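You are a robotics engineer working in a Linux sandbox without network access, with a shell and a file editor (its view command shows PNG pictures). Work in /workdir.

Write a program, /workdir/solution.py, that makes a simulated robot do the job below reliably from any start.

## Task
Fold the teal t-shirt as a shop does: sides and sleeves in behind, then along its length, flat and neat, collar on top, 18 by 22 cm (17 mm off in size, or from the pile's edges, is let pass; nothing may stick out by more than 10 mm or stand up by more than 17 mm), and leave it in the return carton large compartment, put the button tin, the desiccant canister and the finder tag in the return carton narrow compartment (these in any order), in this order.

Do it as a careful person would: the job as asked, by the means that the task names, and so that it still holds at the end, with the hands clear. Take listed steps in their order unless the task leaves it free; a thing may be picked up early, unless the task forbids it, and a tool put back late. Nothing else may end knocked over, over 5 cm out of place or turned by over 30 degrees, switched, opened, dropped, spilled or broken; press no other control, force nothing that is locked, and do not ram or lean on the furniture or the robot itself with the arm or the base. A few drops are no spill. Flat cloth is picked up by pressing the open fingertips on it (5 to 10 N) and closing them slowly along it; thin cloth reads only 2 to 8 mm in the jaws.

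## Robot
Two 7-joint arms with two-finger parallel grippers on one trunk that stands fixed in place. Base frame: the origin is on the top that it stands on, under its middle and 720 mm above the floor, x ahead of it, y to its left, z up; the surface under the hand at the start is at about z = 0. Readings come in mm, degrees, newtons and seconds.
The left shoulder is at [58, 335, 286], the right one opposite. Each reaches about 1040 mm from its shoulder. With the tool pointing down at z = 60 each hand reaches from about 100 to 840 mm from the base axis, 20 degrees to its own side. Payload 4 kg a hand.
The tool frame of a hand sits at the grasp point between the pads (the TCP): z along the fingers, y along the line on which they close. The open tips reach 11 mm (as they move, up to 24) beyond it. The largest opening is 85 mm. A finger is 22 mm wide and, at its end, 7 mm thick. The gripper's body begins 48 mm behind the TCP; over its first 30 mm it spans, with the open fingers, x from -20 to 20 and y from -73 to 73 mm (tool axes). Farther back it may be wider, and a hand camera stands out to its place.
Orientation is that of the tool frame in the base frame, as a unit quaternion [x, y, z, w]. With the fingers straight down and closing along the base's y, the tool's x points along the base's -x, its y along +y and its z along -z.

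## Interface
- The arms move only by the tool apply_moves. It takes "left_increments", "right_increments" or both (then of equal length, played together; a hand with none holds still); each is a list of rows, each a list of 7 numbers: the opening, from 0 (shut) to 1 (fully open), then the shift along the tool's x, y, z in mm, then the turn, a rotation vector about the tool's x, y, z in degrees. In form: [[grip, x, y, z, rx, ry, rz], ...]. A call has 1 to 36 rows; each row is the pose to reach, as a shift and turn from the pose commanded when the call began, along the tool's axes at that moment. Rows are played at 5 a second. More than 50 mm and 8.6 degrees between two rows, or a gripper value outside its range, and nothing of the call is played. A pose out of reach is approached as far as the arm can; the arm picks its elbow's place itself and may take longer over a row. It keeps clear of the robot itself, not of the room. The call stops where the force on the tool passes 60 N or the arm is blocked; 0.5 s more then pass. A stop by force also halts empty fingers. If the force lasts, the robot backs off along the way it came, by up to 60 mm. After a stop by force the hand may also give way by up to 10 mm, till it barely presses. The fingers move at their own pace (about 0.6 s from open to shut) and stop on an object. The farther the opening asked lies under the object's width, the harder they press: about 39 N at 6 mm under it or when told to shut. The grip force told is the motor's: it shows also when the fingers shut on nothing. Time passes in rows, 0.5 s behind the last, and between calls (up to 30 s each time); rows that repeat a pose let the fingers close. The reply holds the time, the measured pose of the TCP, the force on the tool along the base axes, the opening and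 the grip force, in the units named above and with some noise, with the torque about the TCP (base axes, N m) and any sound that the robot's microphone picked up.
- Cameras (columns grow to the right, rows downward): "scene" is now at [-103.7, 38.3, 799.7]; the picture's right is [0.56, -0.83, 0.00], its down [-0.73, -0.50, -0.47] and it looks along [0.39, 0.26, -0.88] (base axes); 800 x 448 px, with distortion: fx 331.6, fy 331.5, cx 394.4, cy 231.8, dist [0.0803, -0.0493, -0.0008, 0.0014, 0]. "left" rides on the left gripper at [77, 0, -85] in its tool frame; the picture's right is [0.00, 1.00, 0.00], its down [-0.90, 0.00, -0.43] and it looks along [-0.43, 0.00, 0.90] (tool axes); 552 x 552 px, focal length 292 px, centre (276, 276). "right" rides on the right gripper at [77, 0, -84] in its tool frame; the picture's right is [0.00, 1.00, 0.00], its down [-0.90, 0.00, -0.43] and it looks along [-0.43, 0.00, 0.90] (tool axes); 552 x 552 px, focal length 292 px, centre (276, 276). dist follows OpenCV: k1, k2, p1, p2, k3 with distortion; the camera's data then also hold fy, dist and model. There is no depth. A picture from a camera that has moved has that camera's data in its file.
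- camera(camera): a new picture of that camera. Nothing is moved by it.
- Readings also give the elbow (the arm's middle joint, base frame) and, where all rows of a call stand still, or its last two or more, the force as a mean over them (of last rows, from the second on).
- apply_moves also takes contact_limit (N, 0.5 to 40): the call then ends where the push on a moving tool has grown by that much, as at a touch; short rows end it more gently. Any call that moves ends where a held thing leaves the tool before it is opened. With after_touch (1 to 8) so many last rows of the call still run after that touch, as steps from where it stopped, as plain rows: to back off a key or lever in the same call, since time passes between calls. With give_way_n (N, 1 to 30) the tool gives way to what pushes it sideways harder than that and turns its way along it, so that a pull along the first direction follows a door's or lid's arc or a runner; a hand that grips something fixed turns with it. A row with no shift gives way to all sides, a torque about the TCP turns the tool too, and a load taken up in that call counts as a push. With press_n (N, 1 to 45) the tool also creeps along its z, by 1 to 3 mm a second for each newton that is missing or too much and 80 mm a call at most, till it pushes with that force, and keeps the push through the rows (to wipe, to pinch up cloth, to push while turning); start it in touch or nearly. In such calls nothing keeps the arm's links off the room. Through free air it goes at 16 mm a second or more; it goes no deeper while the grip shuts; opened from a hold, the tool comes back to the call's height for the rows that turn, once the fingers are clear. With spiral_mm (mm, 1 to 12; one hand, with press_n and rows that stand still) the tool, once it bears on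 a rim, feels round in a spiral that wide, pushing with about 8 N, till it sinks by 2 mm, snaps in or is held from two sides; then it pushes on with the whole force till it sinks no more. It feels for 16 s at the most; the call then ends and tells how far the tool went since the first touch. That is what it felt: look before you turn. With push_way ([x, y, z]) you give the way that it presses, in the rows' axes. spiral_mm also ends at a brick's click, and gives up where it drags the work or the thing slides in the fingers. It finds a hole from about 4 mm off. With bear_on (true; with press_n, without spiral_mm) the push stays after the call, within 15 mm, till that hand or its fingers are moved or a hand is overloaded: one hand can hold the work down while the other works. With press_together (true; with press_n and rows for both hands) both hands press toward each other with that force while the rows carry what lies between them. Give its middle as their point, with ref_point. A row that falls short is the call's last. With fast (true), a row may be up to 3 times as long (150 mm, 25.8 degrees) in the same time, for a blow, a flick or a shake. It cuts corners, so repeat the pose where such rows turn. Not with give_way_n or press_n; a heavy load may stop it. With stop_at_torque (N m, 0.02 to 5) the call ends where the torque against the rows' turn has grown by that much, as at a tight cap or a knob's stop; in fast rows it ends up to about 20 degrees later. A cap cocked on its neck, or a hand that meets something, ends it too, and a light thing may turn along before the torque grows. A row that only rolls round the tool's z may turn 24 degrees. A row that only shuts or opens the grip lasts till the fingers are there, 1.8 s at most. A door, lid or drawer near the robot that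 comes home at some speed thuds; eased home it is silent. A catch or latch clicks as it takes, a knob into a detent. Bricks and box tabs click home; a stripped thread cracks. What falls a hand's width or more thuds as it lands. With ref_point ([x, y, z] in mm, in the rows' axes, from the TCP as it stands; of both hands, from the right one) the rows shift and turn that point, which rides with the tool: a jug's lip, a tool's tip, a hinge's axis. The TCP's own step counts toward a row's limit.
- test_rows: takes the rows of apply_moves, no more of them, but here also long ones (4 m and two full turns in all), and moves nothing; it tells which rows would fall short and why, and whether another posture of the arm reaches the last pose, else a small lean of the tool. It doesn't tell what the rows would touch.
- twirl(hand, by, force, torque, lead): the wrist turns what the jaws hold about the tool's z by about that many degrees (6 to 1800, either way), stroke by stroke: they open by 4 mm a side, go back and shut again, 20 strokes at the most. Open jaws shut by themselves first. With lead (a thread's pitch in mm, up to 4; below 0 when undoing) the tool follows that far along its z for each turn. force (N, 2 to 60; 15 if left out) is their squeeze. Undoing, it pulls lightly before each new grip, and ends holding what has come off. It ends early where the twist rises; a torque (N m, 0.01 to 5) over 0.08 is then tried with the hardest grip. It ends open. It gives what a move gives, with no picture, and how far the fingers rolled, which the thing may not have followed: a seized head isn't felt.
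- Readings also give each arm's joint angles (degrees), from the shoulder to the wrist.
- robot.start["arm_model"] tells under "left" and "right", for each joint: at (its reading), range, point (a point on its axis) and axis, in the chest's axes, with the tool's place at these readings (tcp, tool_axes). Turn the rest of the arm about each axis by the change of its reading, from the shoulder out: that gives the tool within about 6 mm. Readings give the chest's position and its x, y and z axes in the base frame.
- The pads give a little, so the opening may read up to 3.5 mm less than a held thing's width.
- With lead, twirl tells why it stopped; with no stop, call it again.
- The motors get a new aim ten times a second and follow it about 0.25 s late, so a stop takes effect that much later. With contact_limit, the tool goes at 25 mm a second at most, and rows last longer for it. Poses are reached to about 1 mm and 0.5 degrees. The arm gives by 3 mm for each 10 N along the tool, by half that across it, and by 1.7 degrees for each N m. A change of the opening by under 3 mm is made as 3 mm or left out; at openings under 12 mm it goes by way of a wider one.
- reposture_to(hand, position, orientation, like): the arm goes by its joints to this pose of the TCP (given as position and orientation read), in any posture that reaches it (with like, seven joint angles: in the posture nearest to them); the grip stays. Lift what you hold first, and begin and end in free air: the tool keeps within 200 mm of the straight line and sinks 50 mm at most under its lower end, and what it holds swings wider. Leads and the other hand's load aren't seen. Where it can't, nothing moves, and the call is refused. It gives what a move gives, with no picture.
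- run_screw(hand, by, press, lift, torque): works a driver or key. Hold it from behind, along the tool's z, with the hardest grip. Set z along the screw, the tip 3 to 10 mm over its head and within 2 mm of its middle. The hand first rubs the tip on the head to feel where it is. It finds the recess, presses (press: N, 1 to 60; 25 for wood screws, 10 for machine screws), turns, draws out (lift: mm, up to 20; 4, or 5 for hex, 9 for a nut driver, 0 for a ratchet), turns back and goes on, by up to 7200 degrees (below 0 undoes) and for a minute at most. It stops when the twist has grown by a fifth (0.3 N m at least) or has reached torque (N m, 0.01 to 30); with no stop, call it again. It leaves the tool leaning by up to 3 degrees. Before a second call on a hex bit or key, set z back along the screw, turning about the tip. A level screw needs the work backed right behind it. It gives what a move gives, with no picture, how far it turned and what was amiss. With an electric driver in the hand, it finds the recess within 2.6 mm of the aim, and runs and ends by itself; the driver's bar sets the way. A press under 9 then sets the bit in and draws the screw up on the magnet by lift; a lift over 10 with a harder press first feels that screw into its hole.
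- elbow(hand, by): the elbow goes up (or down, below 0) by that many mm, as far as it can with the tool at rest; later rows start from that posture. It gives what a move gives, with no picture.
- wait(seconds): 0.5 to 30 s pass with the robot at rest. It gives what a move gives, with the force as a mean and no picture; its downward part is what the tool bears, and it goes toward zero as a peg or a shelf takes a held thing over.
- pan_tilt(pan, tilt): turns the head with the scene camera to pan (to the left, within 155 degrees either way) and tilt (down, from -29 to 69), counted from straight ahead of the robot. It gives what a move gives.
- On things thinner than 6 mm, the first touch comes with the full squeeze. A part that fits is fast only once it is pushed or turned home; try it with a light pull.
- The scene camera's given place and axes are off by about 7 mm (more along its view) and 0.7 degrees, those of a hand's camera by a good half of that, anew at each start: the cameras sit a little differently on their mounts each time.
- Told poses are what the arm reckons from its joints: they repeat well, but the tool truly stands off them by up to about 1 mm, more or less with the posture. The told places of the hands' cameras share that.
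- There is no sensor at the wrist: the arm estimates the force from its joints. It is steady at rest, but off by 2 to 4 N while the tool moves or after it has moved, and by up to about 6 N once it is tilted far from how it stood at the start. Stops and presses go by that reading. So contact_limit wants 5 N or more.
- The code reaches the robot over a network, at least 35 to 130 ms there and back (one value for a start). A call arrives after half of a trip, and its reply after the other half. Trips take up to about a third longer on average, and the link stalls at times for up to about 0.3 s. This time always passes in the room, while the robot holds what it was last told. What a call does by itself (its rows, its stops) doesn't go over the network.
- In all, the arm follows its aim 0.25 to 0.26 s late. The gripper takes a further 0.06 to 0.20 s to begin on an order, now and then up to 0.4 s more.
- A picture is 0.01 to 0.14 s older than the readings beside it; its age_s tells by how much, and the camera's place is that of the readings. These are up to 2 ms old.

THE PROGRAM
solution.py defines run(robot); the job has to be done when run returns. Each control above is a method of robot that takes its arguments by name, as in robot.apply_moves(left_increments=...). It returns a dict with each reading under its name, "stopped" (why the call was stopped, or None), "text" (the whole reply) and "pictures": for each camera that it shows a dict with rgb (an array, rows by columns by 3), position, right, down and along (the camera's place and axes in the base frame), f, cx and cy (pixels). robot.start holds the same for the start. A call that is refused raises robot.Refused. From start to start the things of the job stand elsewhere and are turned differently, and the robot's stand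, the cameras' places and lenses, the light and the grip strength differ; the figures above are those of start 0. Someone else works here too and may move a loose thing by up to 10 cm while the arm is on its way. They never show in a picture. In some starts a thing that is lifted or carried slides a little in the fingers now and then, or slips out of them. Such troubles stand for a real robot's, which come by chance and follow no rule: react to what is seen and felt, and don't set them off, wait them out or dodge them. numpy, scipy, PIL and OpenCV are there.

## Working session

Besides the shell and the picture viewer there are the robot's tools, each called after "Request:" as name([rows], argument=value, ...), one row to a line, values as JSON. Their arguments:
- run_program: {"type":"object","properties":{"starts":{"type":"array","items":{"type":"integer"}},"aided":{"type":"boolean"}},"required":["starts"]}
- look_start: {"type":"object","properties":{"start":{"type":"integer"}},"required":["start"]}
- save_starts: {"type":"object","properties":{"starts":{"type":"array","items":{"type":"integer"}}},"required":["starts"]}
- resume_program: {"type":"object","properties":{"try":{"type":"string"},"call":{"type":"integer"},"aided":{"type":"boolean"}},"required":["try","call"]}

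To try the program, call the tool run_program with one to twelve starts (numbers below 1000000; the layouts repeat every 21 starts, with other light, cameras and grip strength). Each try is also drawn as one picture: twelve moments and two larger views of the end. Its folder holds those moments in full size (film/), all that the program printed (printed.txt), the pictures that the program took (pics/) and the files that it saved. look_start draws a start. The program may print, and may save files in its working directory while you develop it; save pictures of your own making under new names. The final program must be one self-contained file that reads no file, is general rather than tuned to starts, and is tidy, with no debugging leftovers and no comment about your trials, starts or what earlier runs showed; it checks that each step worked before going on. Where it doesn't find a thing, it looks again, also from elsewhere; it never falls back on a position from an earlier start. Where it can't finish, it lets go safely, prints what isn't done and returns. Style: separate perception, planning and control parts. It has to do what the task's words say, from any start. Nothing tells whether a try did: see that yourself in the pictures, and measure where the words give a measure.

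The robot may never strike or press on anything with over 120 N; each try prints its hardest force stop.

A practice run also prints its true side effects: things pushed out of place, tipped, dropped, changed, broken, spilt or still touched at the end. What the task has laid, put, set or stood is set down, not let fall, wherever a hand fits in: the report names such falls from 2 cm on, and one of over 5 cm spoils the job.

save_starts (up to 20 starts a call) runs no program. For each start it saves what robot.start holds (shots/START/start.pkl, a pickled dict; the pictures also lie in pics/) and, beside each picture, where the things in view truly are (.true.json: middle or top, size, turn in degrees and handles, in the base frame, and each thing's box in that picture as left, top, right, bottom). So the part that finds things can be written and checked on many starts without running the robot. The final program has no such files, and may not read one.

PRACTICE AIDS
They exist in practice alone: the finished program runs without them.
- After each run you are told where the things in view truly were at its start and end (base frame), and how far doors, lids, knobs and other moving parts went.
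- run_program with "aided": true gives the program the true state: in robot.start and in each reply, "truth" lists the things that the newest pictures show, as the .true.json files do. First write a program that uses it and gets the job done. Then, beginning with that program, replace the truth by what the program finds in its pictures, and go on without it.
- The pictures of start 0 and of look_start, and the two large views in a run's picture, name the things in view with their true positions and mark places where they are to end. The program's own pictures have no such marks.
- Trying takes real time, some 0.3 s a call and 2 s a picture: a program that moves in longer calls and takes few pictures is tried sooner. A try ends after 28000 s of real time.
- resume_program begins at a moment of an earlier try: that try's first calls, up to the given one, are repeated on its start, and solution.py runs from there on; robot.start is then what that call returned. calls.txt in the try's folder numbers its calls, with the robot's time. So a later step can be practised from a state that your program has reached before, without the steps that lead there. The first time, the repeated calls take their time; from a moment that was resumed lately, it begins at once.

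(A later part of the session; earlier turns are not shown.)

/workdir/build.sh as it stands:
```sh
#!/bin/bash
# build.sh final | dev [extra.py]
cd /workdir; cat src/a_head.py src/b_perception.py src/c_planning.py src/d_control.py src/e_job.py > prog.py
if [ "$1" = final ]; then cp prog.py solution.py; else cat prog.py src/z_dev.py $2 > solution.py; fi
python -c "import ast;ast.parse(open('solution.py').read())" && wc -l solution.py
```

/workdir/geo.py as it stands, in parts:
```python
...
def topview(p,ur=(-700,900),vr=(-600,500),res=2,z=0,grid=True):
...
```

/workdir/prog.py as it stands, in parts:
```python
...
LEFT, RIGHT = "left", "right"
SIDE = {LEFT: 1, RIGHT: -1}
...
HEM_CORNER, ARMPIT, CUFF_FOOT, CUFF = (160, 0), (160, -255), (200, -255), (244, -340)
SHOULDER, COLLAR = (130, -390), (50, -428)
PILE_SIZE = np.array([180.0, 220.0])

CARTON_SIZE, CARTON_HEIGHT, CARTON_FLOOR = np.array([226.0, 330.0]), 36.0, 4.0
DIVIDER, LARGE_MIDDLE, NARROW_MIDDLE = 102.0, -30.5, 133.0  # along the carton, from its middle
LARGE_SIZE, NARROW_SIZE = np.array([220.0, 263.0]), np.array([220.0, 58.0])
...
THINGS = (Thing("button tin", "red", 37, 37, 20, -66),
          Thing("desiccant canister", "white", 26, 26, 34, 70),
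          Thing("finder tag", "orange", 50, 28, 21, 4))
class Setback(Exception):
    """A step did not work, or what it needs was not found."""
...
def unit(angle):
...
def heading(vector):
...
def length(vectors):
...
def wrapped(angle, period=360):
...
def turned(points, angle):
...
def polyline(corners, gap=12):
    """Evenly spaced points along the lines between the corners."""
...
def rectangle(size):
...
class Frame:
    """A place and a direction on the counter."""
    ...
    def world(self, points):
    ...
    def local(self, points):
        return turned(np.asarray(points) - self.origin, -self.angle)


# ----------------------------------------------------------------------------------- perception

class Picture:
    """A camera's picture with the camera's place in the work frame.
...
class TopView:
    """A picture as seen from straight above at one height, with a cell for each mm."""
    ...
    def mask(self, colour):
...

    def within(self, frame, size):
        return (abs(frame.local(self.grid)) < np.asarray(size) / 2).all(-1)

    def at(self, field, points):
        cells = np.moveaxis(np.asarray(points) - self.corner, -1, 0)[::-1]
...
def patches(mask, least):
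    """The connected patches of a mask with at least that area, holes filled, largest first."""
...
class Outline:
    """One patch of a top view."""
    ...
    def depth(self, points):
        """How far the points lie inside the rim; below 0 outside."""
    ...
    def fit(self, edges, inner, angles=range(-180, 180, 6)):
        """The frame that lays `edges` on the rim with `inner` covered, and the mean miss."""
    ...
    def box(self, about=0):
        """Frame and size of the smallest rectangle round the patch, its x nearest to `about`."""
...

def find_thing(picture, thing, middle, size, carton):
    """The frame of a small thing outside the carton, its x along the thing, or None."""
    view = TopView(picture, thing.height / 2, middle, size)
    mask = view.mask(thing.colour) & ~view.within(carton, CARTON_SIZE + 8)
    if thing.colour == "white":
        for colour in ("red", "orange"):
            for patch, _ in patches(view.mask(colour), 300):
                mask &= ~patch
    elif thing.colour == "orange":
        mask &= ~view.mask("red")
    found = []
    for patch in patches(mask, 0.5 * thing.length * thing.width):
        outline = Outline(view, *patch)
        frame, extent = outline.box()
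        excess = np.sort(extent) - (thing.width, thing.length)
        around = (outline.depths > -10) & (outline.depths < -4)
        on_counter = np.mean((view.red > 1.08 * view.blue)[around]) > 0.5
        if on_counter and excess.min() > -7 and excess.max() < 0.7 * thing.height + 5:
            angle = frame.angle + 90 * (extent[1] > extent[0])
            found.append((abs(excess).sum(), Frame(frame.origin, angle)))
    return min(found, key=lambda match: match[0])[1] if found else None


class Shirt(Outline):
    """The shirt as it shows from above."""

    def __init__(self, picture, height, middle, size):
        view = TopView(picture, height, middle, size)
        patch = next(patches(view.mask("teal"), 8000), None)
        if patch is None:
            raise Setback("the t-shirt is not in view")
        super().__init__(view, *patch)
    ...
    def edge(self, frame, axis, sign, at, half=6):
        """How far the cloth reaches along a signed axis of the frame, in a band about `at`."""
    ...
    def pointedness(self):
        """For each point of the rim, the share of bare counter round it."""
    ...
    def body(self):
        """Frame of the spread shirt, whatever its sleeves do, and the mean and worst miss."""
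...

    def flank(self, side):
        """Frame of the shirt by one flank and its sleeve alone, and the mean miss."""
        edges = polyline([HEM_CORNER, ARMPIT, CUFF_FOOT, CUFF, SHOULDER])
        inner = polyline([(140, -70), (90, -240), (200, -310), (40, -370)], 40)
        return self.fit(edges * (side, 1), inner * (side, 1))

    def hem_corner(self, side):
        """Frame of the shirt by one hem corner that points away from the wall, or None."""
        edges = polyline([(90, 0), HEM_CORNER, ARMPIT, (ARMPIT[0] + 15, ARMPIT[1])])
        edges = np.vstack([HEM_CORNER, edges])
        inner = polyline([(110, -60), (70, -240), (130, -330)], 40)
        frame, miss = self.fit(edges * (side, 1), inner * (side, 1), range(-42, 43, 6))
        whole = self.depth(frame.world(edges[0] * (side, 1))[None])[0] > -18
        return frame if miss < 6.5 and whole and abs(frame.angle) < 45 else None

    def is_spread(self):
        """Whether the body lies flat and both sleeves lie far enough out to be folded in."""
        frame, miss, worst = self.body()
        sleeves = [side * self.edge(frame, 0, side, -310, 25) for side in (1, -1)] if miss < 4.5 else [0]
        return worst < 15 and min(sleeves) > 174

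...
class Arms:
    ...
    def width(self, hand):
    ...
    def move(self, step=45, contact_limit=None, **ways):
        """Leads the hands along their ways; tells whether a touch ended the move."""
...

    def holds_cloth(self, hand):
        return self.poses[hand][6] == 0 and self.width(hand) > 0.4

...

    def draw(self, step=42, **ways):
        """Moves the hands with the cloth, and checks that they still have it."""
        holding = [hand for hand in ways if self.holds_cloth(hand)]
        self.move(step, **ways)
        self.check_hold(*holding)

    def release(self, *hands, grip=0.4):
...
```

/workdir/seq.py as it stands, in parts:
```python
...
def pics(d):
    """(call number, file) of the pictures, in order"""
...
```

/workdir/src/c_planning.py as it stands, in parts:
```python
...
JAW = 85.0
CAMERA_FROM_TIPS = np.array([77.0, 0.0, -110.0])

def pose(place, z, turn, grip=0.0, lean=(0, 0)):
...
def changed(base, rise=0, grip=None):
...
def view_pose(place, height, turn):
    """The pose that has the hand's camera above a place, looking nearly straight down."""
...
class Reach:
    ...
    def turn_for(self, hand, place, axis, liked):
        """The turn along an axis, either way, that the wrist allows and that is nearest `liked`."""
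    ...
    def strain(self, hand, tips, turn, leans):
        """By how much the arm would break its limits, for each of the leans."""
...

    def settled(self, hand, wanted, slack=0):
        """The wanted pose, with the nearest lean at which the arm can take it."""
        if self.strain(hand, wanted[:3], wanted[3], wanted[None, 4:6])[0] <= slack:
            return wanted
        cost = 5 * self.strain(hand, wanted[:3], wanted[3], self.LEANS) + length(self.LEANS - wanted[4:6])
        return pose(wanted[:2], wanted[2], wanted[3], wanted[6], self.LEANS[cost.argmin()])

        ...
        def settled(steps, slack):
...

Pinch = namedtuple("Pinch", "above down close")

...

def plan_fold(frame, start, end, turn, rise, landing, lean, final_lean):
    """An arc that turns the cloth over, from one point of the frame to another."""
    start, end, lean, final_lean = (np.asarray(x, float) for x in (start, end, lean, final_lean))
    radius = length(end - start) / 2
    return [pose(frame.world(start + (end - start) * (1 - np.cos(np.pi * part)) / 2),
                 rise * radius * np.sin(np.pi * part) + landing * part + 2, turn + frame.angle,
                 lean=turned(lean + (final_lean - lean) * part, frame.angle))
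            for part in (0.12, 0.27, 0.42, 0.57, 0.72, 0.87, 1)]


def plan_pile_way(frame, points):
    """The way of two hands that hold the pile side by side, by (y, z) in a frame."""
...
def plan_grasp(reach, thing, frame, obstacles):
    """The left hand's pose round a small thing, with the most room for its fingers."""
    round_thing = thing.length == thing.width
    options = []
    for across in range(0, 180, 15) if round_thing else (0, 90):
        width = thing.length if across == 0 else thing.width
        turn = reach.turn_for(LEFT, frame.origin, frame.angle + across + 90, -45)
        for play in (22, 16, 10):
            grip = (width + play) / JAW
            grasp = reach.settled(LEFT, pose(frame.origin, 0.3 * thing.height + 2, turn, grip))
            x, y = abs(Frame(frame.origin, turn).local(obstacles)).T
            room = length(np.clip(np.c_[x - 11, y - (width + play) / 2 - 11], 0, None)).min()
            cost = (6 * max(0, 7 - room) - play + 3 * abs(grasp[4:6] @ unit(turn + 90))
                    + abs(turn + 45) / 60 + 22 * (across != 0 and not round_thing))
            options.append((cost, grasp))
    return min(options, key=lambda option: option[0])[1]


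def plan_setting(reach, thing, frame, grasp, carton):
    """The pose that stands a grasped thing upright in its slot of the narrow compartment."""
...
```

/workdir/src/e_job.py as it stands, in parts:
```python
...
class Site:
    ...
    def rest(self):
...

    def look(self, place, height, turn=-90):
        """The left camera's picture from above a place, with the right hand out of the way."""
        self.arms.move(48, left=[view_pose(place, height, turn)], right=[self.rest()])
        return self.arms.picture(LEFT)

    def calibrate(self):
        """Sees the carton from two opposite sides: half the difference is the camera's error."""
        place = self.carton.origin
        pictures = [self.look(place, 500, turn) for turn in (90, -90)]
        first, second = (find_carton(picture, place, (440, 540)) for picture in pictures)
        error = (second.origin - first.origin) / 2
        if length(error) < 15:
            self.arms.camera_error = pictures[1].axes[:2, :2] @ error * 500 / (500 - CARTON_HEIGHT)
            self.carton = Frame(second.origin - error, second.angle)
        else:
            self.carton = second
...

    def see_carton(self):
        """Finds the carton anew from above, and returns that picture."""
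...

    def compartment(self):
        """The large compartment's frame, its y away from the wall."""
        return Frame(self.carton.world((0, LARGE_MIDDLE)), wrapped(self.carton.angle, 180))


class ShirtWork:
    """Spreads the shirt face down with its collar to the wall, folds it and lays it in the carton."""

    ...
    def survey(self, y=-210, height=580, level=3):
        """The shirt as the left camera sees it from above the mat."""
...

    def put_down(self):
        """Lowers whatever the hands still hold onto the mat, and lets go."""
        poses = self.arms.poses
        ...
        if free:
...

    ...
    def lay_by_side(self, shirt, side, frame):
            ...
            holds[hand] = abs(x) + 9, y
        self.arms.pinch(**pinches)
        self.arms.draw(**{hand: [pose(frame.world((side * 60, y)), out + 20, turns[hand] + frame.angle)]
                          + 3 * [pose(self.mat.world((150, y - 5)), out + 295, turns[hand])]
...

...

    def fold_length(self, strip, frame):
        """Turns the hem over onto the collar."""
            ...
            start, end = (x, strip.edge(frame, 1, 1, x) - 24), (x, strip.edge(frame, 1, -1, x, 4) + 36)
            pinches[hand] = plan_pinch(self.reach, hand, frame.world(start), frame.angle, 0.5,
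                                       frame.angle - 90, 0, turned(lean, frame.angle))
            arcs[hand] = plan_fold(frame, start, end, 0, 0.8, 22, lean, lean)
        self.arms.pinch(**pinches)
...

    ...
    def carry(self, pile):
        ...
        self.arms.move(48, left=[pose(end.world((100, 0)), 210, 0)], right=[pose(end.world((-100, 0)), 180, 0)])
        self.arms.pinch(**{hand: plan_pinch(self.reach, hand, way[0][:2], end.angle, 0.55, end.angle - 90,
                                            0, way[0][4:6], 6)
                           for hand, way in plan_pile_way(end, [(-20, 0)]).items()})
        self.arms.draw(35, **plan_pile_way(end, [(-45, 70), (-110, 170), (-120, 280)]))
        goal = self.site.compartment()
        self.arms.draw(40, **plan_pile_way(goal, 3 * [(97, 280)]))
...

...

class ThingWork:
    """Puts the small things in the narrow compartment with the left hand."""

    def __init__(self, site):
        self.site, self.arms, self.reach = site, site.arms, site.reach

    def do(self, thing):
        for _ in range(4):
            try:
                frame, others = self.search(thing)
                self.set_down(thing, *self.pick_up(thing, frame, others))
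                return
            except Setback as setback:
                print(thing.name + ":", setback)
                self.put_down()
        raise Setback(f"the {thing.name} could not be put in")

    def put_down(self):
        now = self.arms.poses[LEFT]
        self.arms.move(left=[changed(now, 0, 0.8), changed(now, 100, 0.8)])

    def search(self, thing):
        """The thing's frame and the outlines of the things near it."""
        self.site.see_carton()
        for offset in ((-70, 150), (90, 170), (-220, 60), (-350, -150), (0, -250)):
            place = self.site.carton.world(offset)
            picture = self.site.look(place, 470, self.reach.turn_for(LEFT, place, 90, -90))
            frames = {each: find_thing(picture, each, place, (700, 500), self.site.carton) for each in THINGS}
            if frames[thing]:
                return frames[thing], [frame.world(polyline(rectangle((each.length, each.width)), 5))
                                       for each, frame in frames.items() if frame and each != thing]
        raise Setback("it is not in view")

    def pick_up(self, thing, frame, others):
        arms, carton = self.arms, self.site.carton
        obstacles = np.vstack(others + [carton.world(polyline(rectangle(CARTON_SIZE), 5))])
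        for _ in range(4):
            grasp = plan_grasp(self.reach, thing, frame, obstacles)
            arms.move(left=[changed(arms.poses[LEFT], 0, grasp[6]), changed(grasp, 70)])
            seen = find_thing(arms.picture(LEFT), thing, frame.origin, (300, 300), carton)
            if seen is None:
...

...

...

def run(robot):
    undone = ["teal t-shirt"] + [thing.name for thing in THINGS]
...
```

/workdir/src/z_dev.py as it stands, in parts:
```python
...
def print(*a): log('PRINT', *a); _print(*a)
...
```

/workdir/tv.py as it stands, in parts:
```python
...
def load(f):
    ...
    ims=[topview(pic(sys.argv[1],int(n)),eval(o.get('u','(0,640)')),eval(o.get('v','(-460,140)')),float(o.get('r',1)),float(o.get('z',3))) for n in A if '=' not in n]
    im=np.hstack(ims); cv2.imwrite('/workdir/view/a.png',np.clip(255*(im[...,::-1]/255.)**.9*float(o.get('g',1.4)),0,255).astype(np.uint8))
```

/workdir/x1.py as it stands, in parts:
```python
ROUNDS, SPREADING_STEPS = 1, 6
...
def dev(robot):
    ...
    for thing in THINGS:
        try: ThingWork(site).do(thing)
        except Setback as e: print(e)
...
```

```bash
cd /workdir && python - <<'E'
import re
def sub(path, old, new, count=1):
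    s=open(path).read(); assert old in s, (path, old[:60]); open(path,'w').write(s.replace(old,new,count))
def between(path, a, b, new):
    s=open(path).read(); i=s.index(a); j=s.index(b,i) if b else len(s); open(path,'w').write(s[:i]+new+s[j:])
A,B,C,D,J=[f'src/{n}.py' for n in ('a_head','b_perception','c_planning','d_control','e_job')]

sub(A,'CARTON_SIZE, CARTON_HEIGHT,','COUNTER_DEPTH = 700.0\nCARTON_SIZE, CARTON_HEIGHT,')
sub(A,'''        return turned(np.asarray(points) - self.origin, -self.angle)
''','''        return turned(np.asarray(points) - self.origin, -self.angle)

    def gap(self, points, size):
        """How far the points lie outside a rectangle of that size about the origin."""
        return length(np.clip(abs(self.local(points)) - np.asarray(size) / 2, 0, None))
''')

sub(B,'''    def within(self, frame, size):
        return (abs(frame.local(self.grid)) < np.asarray(size) / 2).all(-1)

''','')
between(B,'def find_thing(','class Shirt(','''def find_thing(picture, thing, middle, size, carton, wall):
    """The frame of a small thing on the counter or in the carton, its x along the thing, or None."""
    view = TopView(picture, thing.height / 2, middle, size)
    colours = {colour: view.mask(colour) for colour in ("red", "orange", "white")}
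    tint, in_carton = view.green / (view.red + 1), carton.gap(view.grid, CARTON_SIZE + 8) == 0
    cardboard = in_carton & colours["orange"] & (view.red < 250)
    if cardboard.any():
        colours["orange"] &= ~in_carton | (tint < 0.85 * np.median(tint[cardboard]))
    for colour in ("red", "orange"):
        for patch, _ in patches(colours[colour], 300):
            colours["white"] &= ~patch
    colours["orange"] &= ~colours["red"]
    found = []
    for patch in patches(colours[thing.colour], 0.5 * thing.length * thing.width):
        outline = Outline(view, *patch)
        frame, extent = outline.box()
        excess = np.sort(extent) - (thing.width, thing.length)
        around = (outline.depths > -10) & (outline.depths < -4)
        on_counter = (0 < frame.origin[1] - wall < COUNTER_DEPTH
                      and np.mean((abs(view.red - view.blue) > 0.08 * view.blue)[around]) > 0.5)
        if on_counter and excess.min() > -7 and excess.max() < 0.7 * thing.height + 5:
            angle = frame.angle + 90 * (extent[1] > extent[0])
            found.append((abs(excess).sum(), Frame(frame.origin, angle)))
    return min(found, key=lambda match: match[0])[1] if found else None


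Flank = namedtuple("Flank", "side sleeve hem miss")


''')
between(B,'    def flank(self, side):','    def is_spread(','''    def flank(self, side):
        """A sleeve that lies flat and the hem corner below it, each with the shirt's frame; or None."""
        mirror = np.array([side, 1])
        edges = mirror * np.vstack([polyline([CUFF, CUFF_FOOT, np.subtract(CUFF_FOOT, (22, 0))], 6),
                                    polyline([CUFF, SHOULDER])[1:]])
        inner = mirror * polyline([(150, -140), (140, -240), (200, -310), (100, -370)], 40)
        sleeve, miss = self.fit(edges, inner, range(-72, 73, 4))
        rim = sleeve.local(self.rim) * mirror
        corner = rim[np.argmax(rim @ (0.5, 1) - 999 * (rim[:, 0] < 90))]
        if miss > 3.5 or abs(self.depth(sleeve.world(edges))).max() > 13 or abs(corner[1] + 30) > 55:
            return None
        corner, armpit = sleeve.world(mirror * [corner, ARMPIT])
        angle = heading(corner - armpit) - 90
        return Flank(side, sleeve, Frame(corner - turned(mirror * HEM_CORNER, angle), wrapped(angle)), miss)

''')

sub(C,'''    def settled(self, hand, wanted, slack=0):
        """The wanted pose, with the nearest lean at which the arm can take it."""
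''','''    def settled(self, hand, wanted, slack=0, level=False):
        """The wanted pose, with the nearest lean at which the arm can take it.

        With `level`, a lean that keeps both fingertips at one height is preferred.
        """
''')
sub(C,'''        cost = 5 * self.strain(hand, wanted[:3], wanted[3], self.LEANS) + length(self.LEANS - wanted[4:6])
''','''        cost = (5 * self.strain(hand, wanted[:3], wanted[3], self.LEANS) + length(self.LEANS - wanted[4:6])
                + 4 * level * abs(self.LEANS @ unit(wanted[3] + 90)))
''')
between(C,'Pinch = namedtuple','def plan_fold(','''Pinch = namedtuple("Pinch", "spot turn grip inward lean strokes", defaults=(None, (0, 0), 4))


def plan_pinch(reach, hand, pinch):
    """The poses of fingers that stand on the cloth and close on a spot, from open to shut.

    With `inward`, the heading from the cloth's edge into it, the inner finger stays on the spot
    while the outer one sweeps the edge up against it.
    """
    def touching(opening):
        x, y, _ = orientation(pinch.turn, lean).as_matrix().T
        pad = 0 if pinch.inward is None else np.sign(y[:2] @ unit(pinch.inward))
        half = opening * JAW / 2
        outer_raised = np.clip(-pad * half * y[2], 0, 2)
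        return pose(pinch.spot - pad * half * y[:2], 11 * abs(x[2]) + half * abs(y[2]) - outer_raised,
                    pinch.turn, opening, lean)

    lean = pinch.lean
    for opening in (0, pinch.grip):
        lean = reach.settled(hand, touching(opening), level=True)[4:6]
    return [touching(opening) for opening in np.linspace(pinch.grip, 0, pinch.strokes + 1)]


def side_pinch(shirt, frame, side, y, turn, depth=18):
    """A pinch of the shirt's side edge, at that distance from the hem."""
    spot = frame.world((shirt.edge(frame, 0, side, y, 9) - side * depth, y))
    return Pinch(spot, turn, 0.44, frame.angle + 90 + 90 * side)


def choose_tip(shirt, reach, carton, avoid):
    """The tip that stands out best, handy for the right arm and away from the places to avoid."""
    scores = (length(shirt.rim - shirt.middle) + 250 * shirt.pointedness()
              - 0.3 * length(shirt.rim - reach.shoulders[RIGHT][:2])
              - 600 * (carton.gap(shirt.rim, CARTON_SIZE) < 50))
    for place in avoid:
        scores -= 300 * (length(shirt.rim - place) < 100)
    return shirt.tip(scores)


def plan_side_lay(mat, turns, way):
    """Lays a shirt that hangs by a hem corner and a cuff across the mat, along u (way: 1 or -1).

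    The hem's hand waits till the far hem corner has landed, the cuff's hand draws the far sleeve out.
    """
    def at(hand, along, y, z, lean=0):
        u, v = mat.world((way * along, y - LAY_SHORT))
        return pose((max(u, 100) if hand == LEFT else u, v), z, turns[hand], lean=(-way * lean, 0))

    hem = [(-180, 451), (-180, 411), (-180, 386), (-180, 291), (-55, 186), (100, 44), (138, 12, 10)]
    cuff = [(-270, 535), (-270, 495), (-190, 470), (-110, 375), (-20, 270), (110, 128), (222, 12, 10)]
    return {LEFT: [at(LEFT, along, -18, *rest) for along, *rest in hem],
            RIGHT: [at(RIGHT, along, -340, *rest) for along, *rest in cuff]}


''')
sub(C,'CAMERA_FROM_TIPS =','LAY_SHORT = 35.0  # the shirt is laid this much nearer to the wall, then drawn out by its hem\nCAMERA_FROM_TIPS =')
sub(C,'''            x, y = abs(Frame(frame.origin, turn).local(obstacles)).T
            room = length(np.clip(np.c_[x - 11, y - (width + play) / 2 - 11], 0, None)).min()
''','''            room = Frame(frame.origin, turn).gap(obstacles, (22, width + play + 22)).min()
''')

between(D,'    def holds_cloth(','    def draw(','''    def unwind(self, hand):
        """Brings the elbow back over the line from shoulder to hand, if the arm has wound itself up."""
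        joints, now = self.reply[hand + "_joint angles"], self.poses[hand]
        if abs(joints[2]) < 50:
            return
        bearing = self.reach.bearing(hand, now)
        swing = heading(self.to_work.inv().apply([*unit(bearing), 0]))
        like = [-SIDE[hand] * swing, 10, 0, joints[3], 0, joints[5], SIDE[hand] * (bearing - now[3])]
        try:
            self.reply = self.robot.reposture_to(hand=hand, position=list(self.reply[hand + "_position"]),
                                                 orientation=list(self.reply[hand + "_orientation"]),
                                                 like=[float(angle) for angle in like])
        except self.robot.Refused as refusal:
            print(f"the {hand} arm keeps its posture:", refusal)

    def holds_cloth(self, hand):
        return self.poses[hand][6] == 0 and self.width(hand) > 0.4

    def check_hold(self, *hands):
        for hand in hands:
            if not self.holds_cloth(hand):
                raise Setback(f"the {hand} hand has no hold of the t-shirt")

    def approach(self, **ways):
        """Moves the hands, and checks that they have got there."""
        self.move(**ways)
        for hand, way in ways.items():
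            if length(self.poses[hand][:3] - way[-1][:3]) > 10:
                raise Setback(f"the {hand} hand does not reach its place")

    def pinch(self, plans, clearance):
        """Brings the open fingers down from that height, and closes them."""
        self.approach(**{hand: [changed(self.poses[hand], max(0, clearance - 10 - self.poses[hand][2])),
                                changed(plan[0], clearance)] for hand, plan in plans.items()})
        self.move(**{hand: [changed(plan[0], rise) for rise in (clearance / 2, 9, 0)]
                     for hand, plan in plans.items()})
        self.move(**{hand: plan[1:] for hand, plan in plans.items()})

''')

between(J,'    def look(self','    def calibrate(','''    def look(self, place, height, turn=-90):
        """The left camera's picture from above a place, with the right hand out of the way."""
        self.arms.move(48, left=[view_pose(place, height, turn)], right=[self.rest()])
        for hand in SIDE:
            self.arms.unwind(hand)
        return self.arms.picture(LEFT)

''')
between(J,'    def put_down(self):\n        """Lowers','    def fold_length(','''    def aside(self, turn=0):
        return pose(self.mat.world((330, 70)), 360, turn)

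    def pinch(self, **pinches):
        """Takes hold of the cloth; a hand that misses tries again, deeper and wider."""
        hands = list(pinches)
        for clearance in (120, 45, 45):
            plans = {hand: plan_pinch(self.reach, hand, pinch) for hand, pinch in pinches.items()}
            for wide, *_ in plans.values():
                fingers = Frame(wide[:2], wide[3]).world(rectangle((22, wide[6] * JAW + 14)))
                if self.site.carton.gap(fingers, CARTON_SIZE).min() < 10:
                    raise Setback("the fingers would come too near to the carton")
            self.arms.pinch(plans, clearance)
            pinches = {hand: pinch._replace(grip=pinch.grip + 0.15, spot=pinch.spot + (
                           0 if pinch.inward is None else 8 * unit(pinch.inward)))
                       for hand, pinch in pinches.items() if not self.arms.holds_cloth(hand)}
            if not pinches:
                break
        self.arms.check_hold(*hands)

    def put_down(self):
        """Takes empty hands out of the way, lowers what the others hold onto the mat, and lets go."""
        arms, poses = self.arms, self.arms.poses
        holding = [hand for hand in SIDE if arms.holds_cloth(hand)]
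        for hand in set(SIDE) - set(holding):
            arms.release(hand)
            arms.move(**{hand: [self.aside() if hand == LEFT else self.site.rest()]})
        high = [hand for hand in holding if poses[hand][2] > 130]
        if high:
            arms.move(**{hand: [pose(self.mat.world((SIDE[hand] * 90, -180)), max(poses[hand][2], 300), 0),
                                pose(self.mat.world((SIDE[hand] * 110, -280)), 40, 0)] for hand in high})
        if holding:
            arms.release(*holding)

    def spread(self):
        """Works on the shirt as its state allows, till it lies flat on the mat."""
        side_lays, drawn = 0, False
        for _ in range(SPREADING_STEPS):
            shirt = self.survey()
            frame, miss, _ = shirt.body()
            flanks = [flank for flank in map(shirt.flank, (1, -1)) if flank]
            near_mat = abs(frame.angle) < 12 and length(frame.origin - self.mat.origin) < 70
            laid = near_mat and miss < 12 and not shirt.shows_print
            if laid and drawn and shirt.is_spread():
                return shirt
            try:
                if laid and not drawn:
                    drawn = True
                    self.draw_hem(shirt, frame)
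                elif flanks and side_lays < 3:
                    side_lays, drawn = side_lays + 1, False
                    self.lay_by_side(shirt, min(flanks, key=lambda flank: flank.miss))
                else:
                    side_lays, drawn = 0, False
                    self.pull_out(shirt)
            except Setback as setback:
                print("t-shirt:", setback)
                self.put_down()
        raise Setback("the t-shirt would not lie flat")

    def pull_out(self, shirt):
        """Hangs the shirt by a tip, takes the tip farthest from it too, and lays it out by both."""
        arms, mat = self.arms, self.mat
        tip, inward = choose_tip(shirt, self.reach, self.site.carton, self.last_holds)
        spot, self.last_holds = tip + 24 * unit(inward), [tip]
        turn = self.reach.turn_for(RIGHT, spot, inward, 20)
        arms.move(left=[self.aside()])
        self.pinch(right=Pinch(spot, turn, 0.6))
        top, end = mat.world((195 + 0.75 * (mat.origin[0] - 305), -100)), np.array([80, mat.origin[1] - 360])
        final = -60 if abs(wrapped(turn - inward)) < 90 else 120
        low = 560 - length(top - end)
        arms.draw(right=[pose(spot + (0, -20), 180, turn), pose(top - (40, 20), 400, final)]
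                  + 3 * [pose(top, 560, final)])
        arms.draw(right=[pose((top + end) / 2, (560 + low) / 2, final), pose(end, low, final)],
                  left=[self.aside(-45), pose(mat.world((270, 10)), 380, -90)])

        arms.move(48, left=[view_pose(top + (-90, -60), 480, -90)])
        rope = Shirt(arms.picture(LEFT), 3, top + (-150, -100), (700, 600))
        tip, inward = rope.tip(length(rope.rim - end))
        spot = tip + 19 * unit(inward)
        turn = self.reach.turn_for(LEFT, spot, inward + 90, -45)
        span = min(0.95 * (length(spot - end) + 0.75 * low), 430)
        self.pinch(left=Pinch(spot, turn, 0.44, inward))

        left = mat.world((152, -65))
        right, hang = left - span * unit(18), np.array([left[0] + 80, self.reach.wall + 85])
        arms.draw(left=[pose(tip + (0, -30), 180, turn)] + 3 * [pose(hang, 350, turn)],
                  right=[pose(end + (15, 0), 220, final)] + 3 * [pose(hang + (-span, 15), 350, final)])
        arms.draw(left=[pose(left + (40, -170), 180, turn), pose(left, 11, turn)],
                  right=[pose(right + (35, -90), 180, final), pose(right, 20, final)])
        arms.release(LEFT, RIGHT, grip=0.4)
        self.last_holds = [left, right]

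    def lay_by_side(self, shirt, flank):
        """Hangs the shirt by a hem corner and the cuff above it, and lays it down on its print."""
        side, sleeve, hem, _ = flank
        limit = self.reach.bearing(RIGHT, sleeve.world((side * CUFF[0], CUFF[1]))) + 150
        self.pinch(left=side_pinch(shirt, hem, side, -18, hem.angle - 90),
                   right=side_pinch(shirt, sleeve, side, -334, min(sleeve.angle + 90, limit)))
        turns, now = {LEFT: -90, RIGHT: 90}, dict(self.arms.poses)
        inward = side * unit(hem.angle)
        self.arms.draw(**{hand: [pose(now[hand][:2] - (z - 370) * inward, z - 280, now[hand][3])]
                          + 3 * [pose(self.mat.world((120, y - LAY_SHORT)), z, turns[hand])]
                          for hand, y, z in ((LEFT, -18, 451), (RIGHT, -340, 535))})
        hanging = Shirt(self.arms.picture("scene"), 300, self.mat.world((150, -200)), (700, 700))
        self.arms.draw(36, **plan_side_lay(self.mat, turns, -1 if hanging.shows_print else 1))
        self.last_holds = []
        self.arms.release(LEFT, RIGHT)

    def draw_hem(self, shirt, frame):
        """Takes both hem corners, pulls the hem taut and draws the shirt smooth onto the mat."""
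        rim, pinches, ways = frame.local(shirt.rim), {}, {}
        for hand, side in SIDE.items():
            y = rim[np.argmax(rim @ (side, 1)), 1] - 18
            pinches[hand] = side_pinch(shirt, frame, side, y, frame.angle - 90)
            ways[hand] = [pose(self.mat.world((side * 144, -18 - LAY_SHORT)), 22, -90),
                          pose(self.mat.world((side * 146, -20)), 18, -90),
                          pose(self.mat.world((side * 146, -16)), 7, -90)]
        self.pinch(**pinches)
        self.arms.draw(16, **ways)
        self.arms.release(LEFT, RIGHT, grip=0.35)

    def fold_side(self, shirt, frame, side):
        """Turns one side with its sleeve onto the back."""
        line = side * PILE_SIZE[0] / 2
        pinches, arcs = {}, {}
        for hand, y, turn in ((LEFT, -16, -90), (RIGHT, -318, 90)):
            pinches[hand] = side_pinch(shirt, frame, side, y, turn + frame.angle, 20)
            x = frame.local(pinches[hand].spot)[0]
            arcs[hand] = plan_fold(frame, (x, y), (2 * line - x, y), turn, 0.75, 8, (0, 0), (25 * side, 0))
        self.pinch(**pinches)
        self.arms.draw(30, **arcs)
        self.arms.release(LEFT, RIGHT, grip=0.35)
        shirt = self.survey(level=6)
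        miss = max(abs(shirt.edge(frame, 0, side, y, 40) - line) for y in (-40, -130, -220, -310))
        if miss > 15:
            raise Setback(f"a side fold is {miss:.0f} mm off its line")
        return shirt

''')
sub(J,'''            pinches[hand] = plan_pinch(self.reach, hand, frame.world(start), frame.angle, 0.5,
                                       frame.angle - 90, 0, turned(lean, frame.angle))
''','''            pinches[hand] = Pinch(frame.world(start), frame.angle, 0.5, frame.angle - 90,
                                  turned(lean, frame.angle))
''')
sub(J,'''        self.arms.pinch(**pinches)
        self.arms.draw(35, **arcs)''','''        self.pinch(**pinches)
        self.arms.draw(35, **arcs)''')
sub(J,'''        self.arms.pinch(**{hand: plan_pinch(self.reach, hand, way[0][:2], end.angle, 0.55, end.angle - 90,
                                            0, way[0][4:6], 6)
                           for hand, way in plan_pile_way(end, [(-20, 0)]).items()})
''','''        self.pinch(**{hand: Pinch(way[0][:2], end.angle, 0.55, end.angle - 90, way[0][4:6], 6)
                      for hand, way in plan_pile_way(end, [(-20, 0)]).items()})
''')
between(J,'class ThingWork:','def run(','''class ThingWork:
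    """Puts one small thing in the narrow compartment with the left hand."""

    def __init__(self, site, thing):
        self.site, self.arms, self.reach, self.thing = site, site.arms, site.reach, thing

    def do(self):
        for attempt in range(ROUNDS + 2):
            frame, others = self.search()
            if self.site.narrow_compartment().gap(frame.origin, NARROW_SIZE - 14) == 0:
                return
            if attempt > ROUNDS:
                raise Setback(f"the {self.thing.name} could not be put in")
            try:
                self.put_in(*self.pick_up(frame, others))
            except Setback as setback:
                print(self.thing.name + ":", setback)
                self.let_go()

    def find(self, picture, thing, place, size):
        return find_thing(picture, thing, place, size, self.site.carton, self.reach.wall)

    def search(self):
        """The thing's frame and the outlines of the things near it."""
        picture = self.site.see_carton()
        frame = self.find(picture, self.thing, self.site.narrow_compartment().origin, (300, 300))
        if frame and self.site.carton.gap(frame.origin, CARTON_SIZE) == 0:
            return frame, []
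        for offset in ((-70, 150), (90, 170), (-220, 60), (-350, -150), (0, -250)):
            place = self.site.carton.world(offset)
            picture = self.site.look(place, 470, self.reach.turn_for(LEFT, place, 90, -90))
            frames = {each: self.find(picture, each, place, (700, 500)) for each in THINGS}
            if frames[self.thing]:
                return frames[self.thing], [frame.world(polyline(rectangle((each.length, each.width)), 5))
                                            for each, frame in frames.items() if frame and each != self.thing]
        raise Setback(f"the {self.thing.name} is not in view")

    def pick_up(self, frame, others):
        arms, thing = self.arms, self.thing
        obstacles = np.vstack(others + [self.site.carton.world(polyline(rectangle(CARTON_SIZE), 5))])
        for _ in range(4):
            grasp = plan_grasp(self.reach, thing, frame, obstacles)
            arms.approach(left=[changed(arms.poses[LEFT], 0, grasp[6]), changed(grasp, 70)])
            seen = self.find(arms.picture(LEFT), thing, frame.origin, (300, 300))
            if seen is None:
                raise Setback("it is no longer where it was")
            moved, frame = length(seen.origin - frame.origin), seen
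            if moved < 8:
                break
        grasp[:2] = frame.origin
        arms.approach(left=[changed(grasp, 40)])
        if arms.move(contact_limit=10, left=[grasp]):
            raise Setback("a finger met something")
        arms.move(left=3 * [changed(grasp, 0, 0)])
        self.check_hold()
        arms.move(30, left=[changed(grasp, CARTON_HEIGHT + 12, 0)])
        self.check_hold()
        return frame, grasp

    def check_hold(self):
        if self.arms.width(LEFT) < self.thing.width - 6:
            raise Setback("it is not in the fingers")

    def put_in(self, frame, grasp):
        """Sets the thing down in its slot or, if it does not go down there, back where it stood."""
        setting = plan_setting(self.reach, self.thing, frame, grasp, self.site.carton)
        for place in (setting, grasp):
            height = grasp[2] + CARTON_HEIGHT + 12
            self.arms.move(30, left=[changed(each, height - each[2], 0) for each in (self.arms.poses[LEFT], place)])
            self.check_hold()
            self.arms.move(contact_limit=7, left=[changed(place, -2, 0)])
            if self.arms.poses[LEFT][2] < place[2] + 12:
                break
        self.let_go()

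    def let_go(self):
        grip = min((self.arms.width(LEFT) + 11) / JAW, 1)
        self.arms.move(left=[changed(self.arms.poses[LEFT], rise, grip) for rise in (0, 0, 0, 20, 90)])


''')
sub(J,'''        return Frame(self.carton.world((0, LARGE_MIDDLE)), wrapped(self.carton.angle, 180))
''','''        return Frame(self.carton.world((0, LARGE_MIDDLE)), wrapped(self.carton.angle, 180))

    def narrow_compartment(self):
        return Frame(self.carton.world((0, NARROW_MIDDLE)), self.carton.angle)
''')
s=open(J).read().replace('def compartment(','def large_compartment(').replace('site.compartment()','site.large_compartment()').replace('ThingWork(site).do(thing)','ThingWork(site, thing).do()'); open(J,'w').write(s)
E
sed -i 's/ThingWork(site).do(thing)/ThingWork(site, thing).do()/' x1.py; ./build.sh dev x1.py; cat mock.py; cat t1.py
```

```text
1112 solution.py
import numpy as np, truthlib as T, inspect, time, os, sys
from scipy.spatial.transform import Rotation as R
from tv import load
class Refused(Exception): pass
class Mock:
    Refused=Refused
    def __init__(s,i,pics): s.start=T.start(i); s.r=dict(s.start); s.pics=pics; s.t=0; s.w=2.0
    def apply_moves(s,contact_limit=None,**k):
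        r=dict(s.r); ns={len(v) for v in k.values()}; assert len(ns)==1 and 1<=max(ns)<=36
        for key,rows in k.items():
            h=key.split('_')[0]; a=np.array(rows); prev=np.zeros(7); assert np.isfinite(a).all()
            for x in a:
                assert np.linalg.norm(x[1:4]-prev[1:4])<=50,(h,x,prev); assert np.degrees((R.from_rotvec(prev[4:],degrees=True).inv()*R.from_rotvec(x[4:],degrees=True)).magnitude())<=8.6; prev=x
            Q=R.from_quat(r[h+'_orientation']); r[h+'_position']=(np.array(r[h+'_position'])+Q.apply(a[-1,1:4])).tolist(); r[h+'_orientation']=(Q*R.from_rotvec(a[-1,4:],degrees=True)).as_quat().tolist()
            r[h+'_width']=max(a[-1,0]*85,s.w)
        s.t+=max(ns)*.2+.7; r['time']=round(s.t,1); r['stopped']=None; r['text']=''; r['truth']=[]; s.r=r; return r
    def pan_tilt(s,**k): return s.r
    def camera(s,camera):
        if camera=='scene': return s.start
        return {'pictures':{camera:load(s.pics.pop(0))}}
if __name__=='__main__':
    import solution as S
    if os.path.exists('log.txt'): os.remove('log.txt')
    c='runs/025_start2/pics/'; P=lambda r,n:f'runs/{r}_start1/pics/{n:03d}_left.png'
    import glob
    m=Mock(2,[c+'002_left.png',c+'002_left.png',c+'002_left.png',P('013',112) if 0 else 'runs/025_start0/pics/027_left.png',c+'015_left.png',c+'027_left.png',P('023',138),P('024',106),P('012',109),P('013',121),P('013',130),c+'002_left.png']+sorted(glob.glob('runs/018_start1/pics/*left.png'))[-2:]+[c+'002_left.png']*20)
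    orig=S.Reach.settled
    def st(self,hand,w,slack=0):
        p=orig(self,hand,w,slack); e=self.strain(hand,p[:3],p[3],p[None,4:6])[0]
        if e>max(slack,2): S.log('   STRAIN',hand,np.round(p),round(e))
        return p
    S.Reach.settled=st
    S.ThingWork.check_hold=lambda *a:None
    t=time.time(); S.run(m); print(time.time()-t)
import time,glob,numpy as np,truthlib as T
from prog import *
from tv import load
I=Rotation.identity(); W=Rotation.from_euler('z',-45,degrees=True)
for i in range(24):
    s=T.start(i); t0=time.time()
    a,d=find_wall(Picture(s['pictures']['scene'],I),np.arange(-90,90,1.),np.arange(250,750,6.))
    t1=time.time(); R=Rotation.from_euler('z',-a,degrees=True)
    try:
        c=find_carton(Picture(s['pictures']['scene'],R),(500,-d+380),(1100,760)); tr=R.apply(T.truth(i)['return carton large compartment']['top'])[:2]
        o=(c.world((0,LARGE_MIDDLE))-tr).round(),round(c.angle+a-45,1)
    except Setback as e: o=e
    print(i,a,d,o,round(t1-t0,2),round(time.time()-t1,2))
for i in (0,1,2,3,4,5,6,7,8,14,17,19):
    p=Picture(load(f'runs/025_start{i}/pics/002_left.png'),W); t=T.truth(i); tr=W.apply(t['return carton large compartment']['top'])[:2]
    c=find_carton(p,tr+(0,30),(420,520)); o=[(c.world((0,LARGE_MIDDLE))-tr).round(1),round(c.angle,1)]
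    for th in THINGS:
        f=find_thing(p,th,c.origin+(-80,100),(640,420),c); o+=[None if f is None else (f.origin-W.apply(t[th.name]['centre'])[:2]).round(1)]
    o+=[round(wrapped(f.angle-t[th.name]['yaw']+45+90,180),1)]
    o+=[find_wall(p,np.arange(-3,3.1,.5),np.arange(410,490,2.))]
    print(i,*o)
```

```bash
cd /workdir && wc -l src/*.py && grep -c "def draw_hem\|def unwind\|def put_in\|Flank = " solution.py && cat > t6.py <<'E'
"""find_thing against the truth, on all pictures of the things' part"""
import sys,glob,re
from prog import *
from tv import load
from seq import pics
W=Rotation.from_euler('z',-45,degrees=True); stat={}
for d in sorted(glob.glob(f'runs/{sys.argv[1]}_*'),key=lambda d:int(d.split('start')[-1])):
    L,P=pics(d)
    for i,f in P:
        t={n:np.array(eval(p),float) for n,p in re.findall(r'(but|des|fin|ret) (\[.*?\])',L[i])}
        if 'ret' not in t: continue
        p=Picture(load(f),W); c=Frame(t['ret'][:2],0)
        if p.position[2]<300: continue
        for th in THINGS:
            if th.name[:3] not in t: continue
            tr=t[th.name[:3]][:2]; inside=c.gap(tr,CARTON_SIZE)==0
            if length(tr-p.position[:2])>230 or tr[1]-p.position[1]>185: continue
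            g=find_thing(p,th,p.position[:2]+(0,60),(700,500),c,-448)
            r='none' if g is None else 'ok' if length(g.origin-tr)<12 else 'wrong'
            stat[th.name[:3],bool(inside),r]=stat.get((th.name[:3],bool(inside),r),0)+1
            if r!='ok': print(f,th.name[:3],inside,r,tr,None if g is None else g.origin.round(),p.position.round())
print(sorted(stat.items()))
E
python t6.py 026 | cut -c1-200 | tail -30
```

```text
   86 src/a_head.py
  235 src/b_perception.py
  229 src/c_planning.py
  115 src/d_control.py
  396 src/e_job.py
   39 src/z_dev.py
 1100 total
4
runs/026_start0/pics/134_left.png des True wrong [754. 110.] [768. 106.] [614. 132. 471.]
runs/026_start0/pics/144_left.png des True wrong [754. 110.] [768. 106.] [616. 131. 471.]
runs/026_start0/pics/154_left.png des True wrong [754. 110.] [768. 106.] [615. 131. 470.]
runs/026_start0/pics/164_left.png des True wrong [754. 110.] [768. 106.] [616. 131. 471.]
runs/026_start7/pics/075_left.png fin False none [674. 194.] None [546. 147. 471.]
runs/026_start7/pics/091_left.png fin False none [674. 194.] None [545. 140. 471.]
runs/026_start7/pics/106_left.png fin False none [674. 194.] None [545. 140. 471.]
runs/026_start7/pics/116_left.png fin False none [674. 194.] None [545. 139. 471.]
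runs/026_start7/pics/127_left.png fin False none [674. 194.] None [545. 139. 470.]
runs/026_start7/pics/137_left.png fin False none [674. 194.] None [545. 141. 471.]
runs/026_start18/pics/166_left.png des True wrong [754. 108.] [766. 104.] [614. 134. 471.]
runs/026_start18/pics/179_left.png des True wrong [754. 108.] [766. 104.] [616. 134. 470.]
runs/026_start18/pics/179_left.png fin True wrong [689. 112.] [870. -30.] [616. 134. 470.]
runs/026_start18/pics/193_left.png des True wrong [754. 108.] [766. 104.] [615. 134. 470.]
runs/026_start18/pics/193_left.png fin True wrong [689. 112.] [866. -32.] [615. 134. 470.]
runs/026_start18/pics/195_left.png des True wrong [754. 108.] [766. 104.] [626. 133. 470.]
runs/026_start18/pics/213_left.png des True wrong [754. 108.] [766. 104.] [614. 135. 469.]
runs/026_start18/pics/215_left.png des True wrong [754. 108.] [766. 104.] [625. 136. 470.]
runs/026_start20/pics/144_left.png fin False wrong [788. 221.] [868. -35.] [614. 131. 471.]
[(('but', False, 'ok'), 14), (('but', True, 'ok'), 98), (('des', False, 'ok'), 71), (('des', True, 'ok'), 25), (('des', True, 'wrong'), 10), (('fin', False, 'none'), 6), (('fin', False, 'ok'), 93), ((
```

```bash
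cd /workdir && cat > t7.py <<'E'
import sys,glob,re
from prog import *
from tv import load
from seq import pics
W=Rotation.from_euler('z',-45,degrees=True)
for d in sorted(glob.glob(f'runs/026_*'),key=lambda d:int(d.split('start')[-1])):
    L,P=pics(d); R=[]
    for i,f in P:
        t={n:np.array(eval(p),float) for n,p in re.findall(r'(but|des|fin|ret) (\[.*?\])',L[i])}
        if 'fin' not in t or 'ret' not in t: continue
        p=Picture(load(f),W); tr=t['fin'][:2]
        if length(tr-p.position[:2])>200 or tr[1]-p.position[1]>150: continue
        v=TopView(p,20,tr,(500,500)); tint=v.green/(v.red+1); o=v.mask('orange'); dist=length(v.grid-tr)
        tag=o&(dist<12); card=o&(Frame(t['ret'][:2],0).gap(v.grid,CARTON_SIZE-10)==0)&(dist>40)
        if tag.sum()<100 or card.sum()<100: continue
        R.append([np.percentile(tint[tag],75),np.percentile(tint[card],2),np.median(tint[card]),np.median(tint[v.seen&~o]),np.median(v.red[tag])])
    R=np.array(R); print(d[9:],R.min(0).round(2),R.max(0).round(2))
E
python t7.py
```

```text
start0 [  0.58   0.32   0.78   0.95 211.16] [  0.64   0.78   0.82   0.97 252.66]
start1 [  0.52   0.29   0.77   0.95 190.92] [  0.57   0.69   0.79   0.97 225.23]
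start2 [  0.52   0.28   0.74   0.9  222.76] [  0.72   0.71   0.77   0.91 254.61]
start3 [  0.64   0.73   0.83   1.01 230.08] [  0.66   0.76   0.84   1.02 249.82]
start4 [  0.59   0.39   0.78   0.94 205.02] [  0.6    0.71   0.81   0.95 234.86]
start7 [  0.6    0.4    0.8    0.96 221.73] [  0.69   0.75   0.82   0.98 254.19]
start14 [  0.8    0.57   0.81   0.95 254.54] [  0.92   0.8    0.82   0.99 254.89]
start15 [  0.56   0.66   0.77   0.92 222.61] [  0.59   0.69   0.78   0.94 254.29]
start17 [  0.6    0.71   0.82   0.98 231.04] [  0.65   0.72   0.82   0.99 253.9 ]
start18 [  0.53   0.59   0.77   0.91 148.09] [  0.59   0.75   0.81   0.96 172.58]
start19 [  0.61   0.69   0.79   0.92 216.45] [  0.65   0.75   0.8    0.96 254.68]
start20 [  0.64   0.71   0.78   0.94 224.14] [  0.66   0.73   0.81   0.96 250.13]
```

```bash
cd /workdir && python - <<'E'
p='src/b_perception.py'; s=open(p).read()
old=s[s.index('def find_thing('):s.index('Flank = namedtuple')]
new='''def find_thing(picture, thing, middle, size, carton, wall):
    """The frame of a small thing on the counter or in the carton, its x along the thing, or None."""
    view = TopView(picture, thing.height / 2, middle, size)
    colours = {colour: view.mask(colour) for colour in ("red", "orange", "white")}
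    tint, in_carton = view.blue / (view.green + 1), carton.gap(view.grid, CARTON_SIZE + 8) == 0
    cardboard = in_carton & colours["orange"]
    if cardboard.any():
        floor = carton.gap(view.grid, CARTON_SIZE - 6) == 0
        stronger = view.green / (view.red + 1) < 0.87 * np.median((view.green / (view.red + 1))[cardboard])
        colours["orange"] &= ~in_carton | floor & stronger
    for colour in ("red", "orange"):
        for patch, _ in patches(colours[colour], 300):
            colours["white"] &= ~patch
    colours["orange"] &= ~colours["red"]
    ground = (view.red > 1.08 * view.blue) | view.mask("teal")
    found = []
    for patch in patches(colours[thing.colour], 0.5 * thing.length * thing.width):
        outline = Outline(view, *patch)
        frame, extent = outline.box()
        excess = np.sort(extent) - (thing.width, thing.length)
        around = (outline.depths > -10) & (outline.depths < -4)
        on_counter = (0 < frame.origin[1] - wall < COUNTER_DEPTH and ground[around].mean() > 0.5
                      and frame.origin[0] < carton.origin[0] + COUNTER_END)
        if on_counter and excess.min() > -7 and excess.max() < 0.7 * thing.height + 5:
            angle = frame.angle + 90 * (extent[1] > extent[0])
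            found.append((abs(excess).sum(), Frame(frame.origin, angle)))
    return min(found, key=lambda match: match[0])[1] if found else None


'''
new=new.replace('''    tint, in_carton = view.blue / (view.green + 1), carton.gap''','''    tint, in_carton = view.green / (view.red + 1), carton.gap''').replace('''        floor = carton.gap(view.grid, CARTON_SIZE - 6) == 0
        stronger = view.green / (view.red + 1) < 0.87 * np.median((view.green / (view.red + 1))[cardboard])
        colours["orange"] &= ~in_carton | floor & stronger
''','''        colours["orange"] &= ~in_carton | (tint < 0.87 * np.median(tint[cardboard]))
''').replace('''
                      and frame.origin[0] < carton.origin[0] + COUNTER_END)''',')').replace('on_counter = (0 < frame.origin[1] - wall < COUNTER_DEPTH and ground[around].mean() > 0.5)','on_counter = 0 < frame.origin[1] - wall < COUNTER_DEPTH and ground[around].mean() > 0.5')
open(p,'w').write(s.replace(old,new))
E
./build.sh dev x1.py; python t6.py 026 | grep -v "des True wrong" | cut -c1-330 | tail -16; python - <<'E'
import cv2,numpy as np
from tv import load
from geo import *
T=[topview(load(f),(560,960),(-150,300),0.9,10,grid=False)[...,::-1] for f in ('runs/026_start18/pics/179_left.png','runs/026_start7/pics/075_left.png','runs/026_start14/pics/'+sorted(__import__('os').listdir('runs/026_start14/pics'))[-1].replace('json','png'))]
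cv2.imwrite('view/a.png',np.hstack(T))
E
```

```text
1112 solution.py
runs/026_start7/pics/075_left.png fin False none [674. 194.] None [546. 147. 471.]
runs/026_start7/pics/091_left.png fin False none [674. 194.] None [545. 140. 471.]
runs/026_start7/pics/106_left.png fin False none [674. 194.] None [545. 140. 471.]
runs/026_start7/pics/116_left.png fin False none [674. 194.] None [545. 139. 471.]
runs/026_start7/pics/127_left.png fin False none [674. 194.] None [545. 139. 470.]
runs/026_start7/pics/137_left.png fin False none [674. 194.] None [545. 141. 471.]
runs/026_start18/pics/179_left.png fin True wrong [689. 112.] [870. -30.] [616. 134. 470.]
runs/026_start18/pics/193_left.png fin True wrong [689. 112.] [866. -32.] [615. 134. 470.]
runs/026_start20/pics/144_left.png fin False wrong [788. 221.] [868. -35.] [614. 131. 471.]
[(('but', False, 'ok'), 14), (('but', True, 'ok'), 98), (('des', False, 'ok'), 71), (('des', True, 'ok'), 25), (('des', True, 'wrong'), 10), (('fin', False, 'none'), 6), (('fin', False, 'ok'), 93), (('fin', False, 'wrong'), 1), (('fin', True, 'ok'), 4), (('fin', True, 'wrong'), 2)]
```

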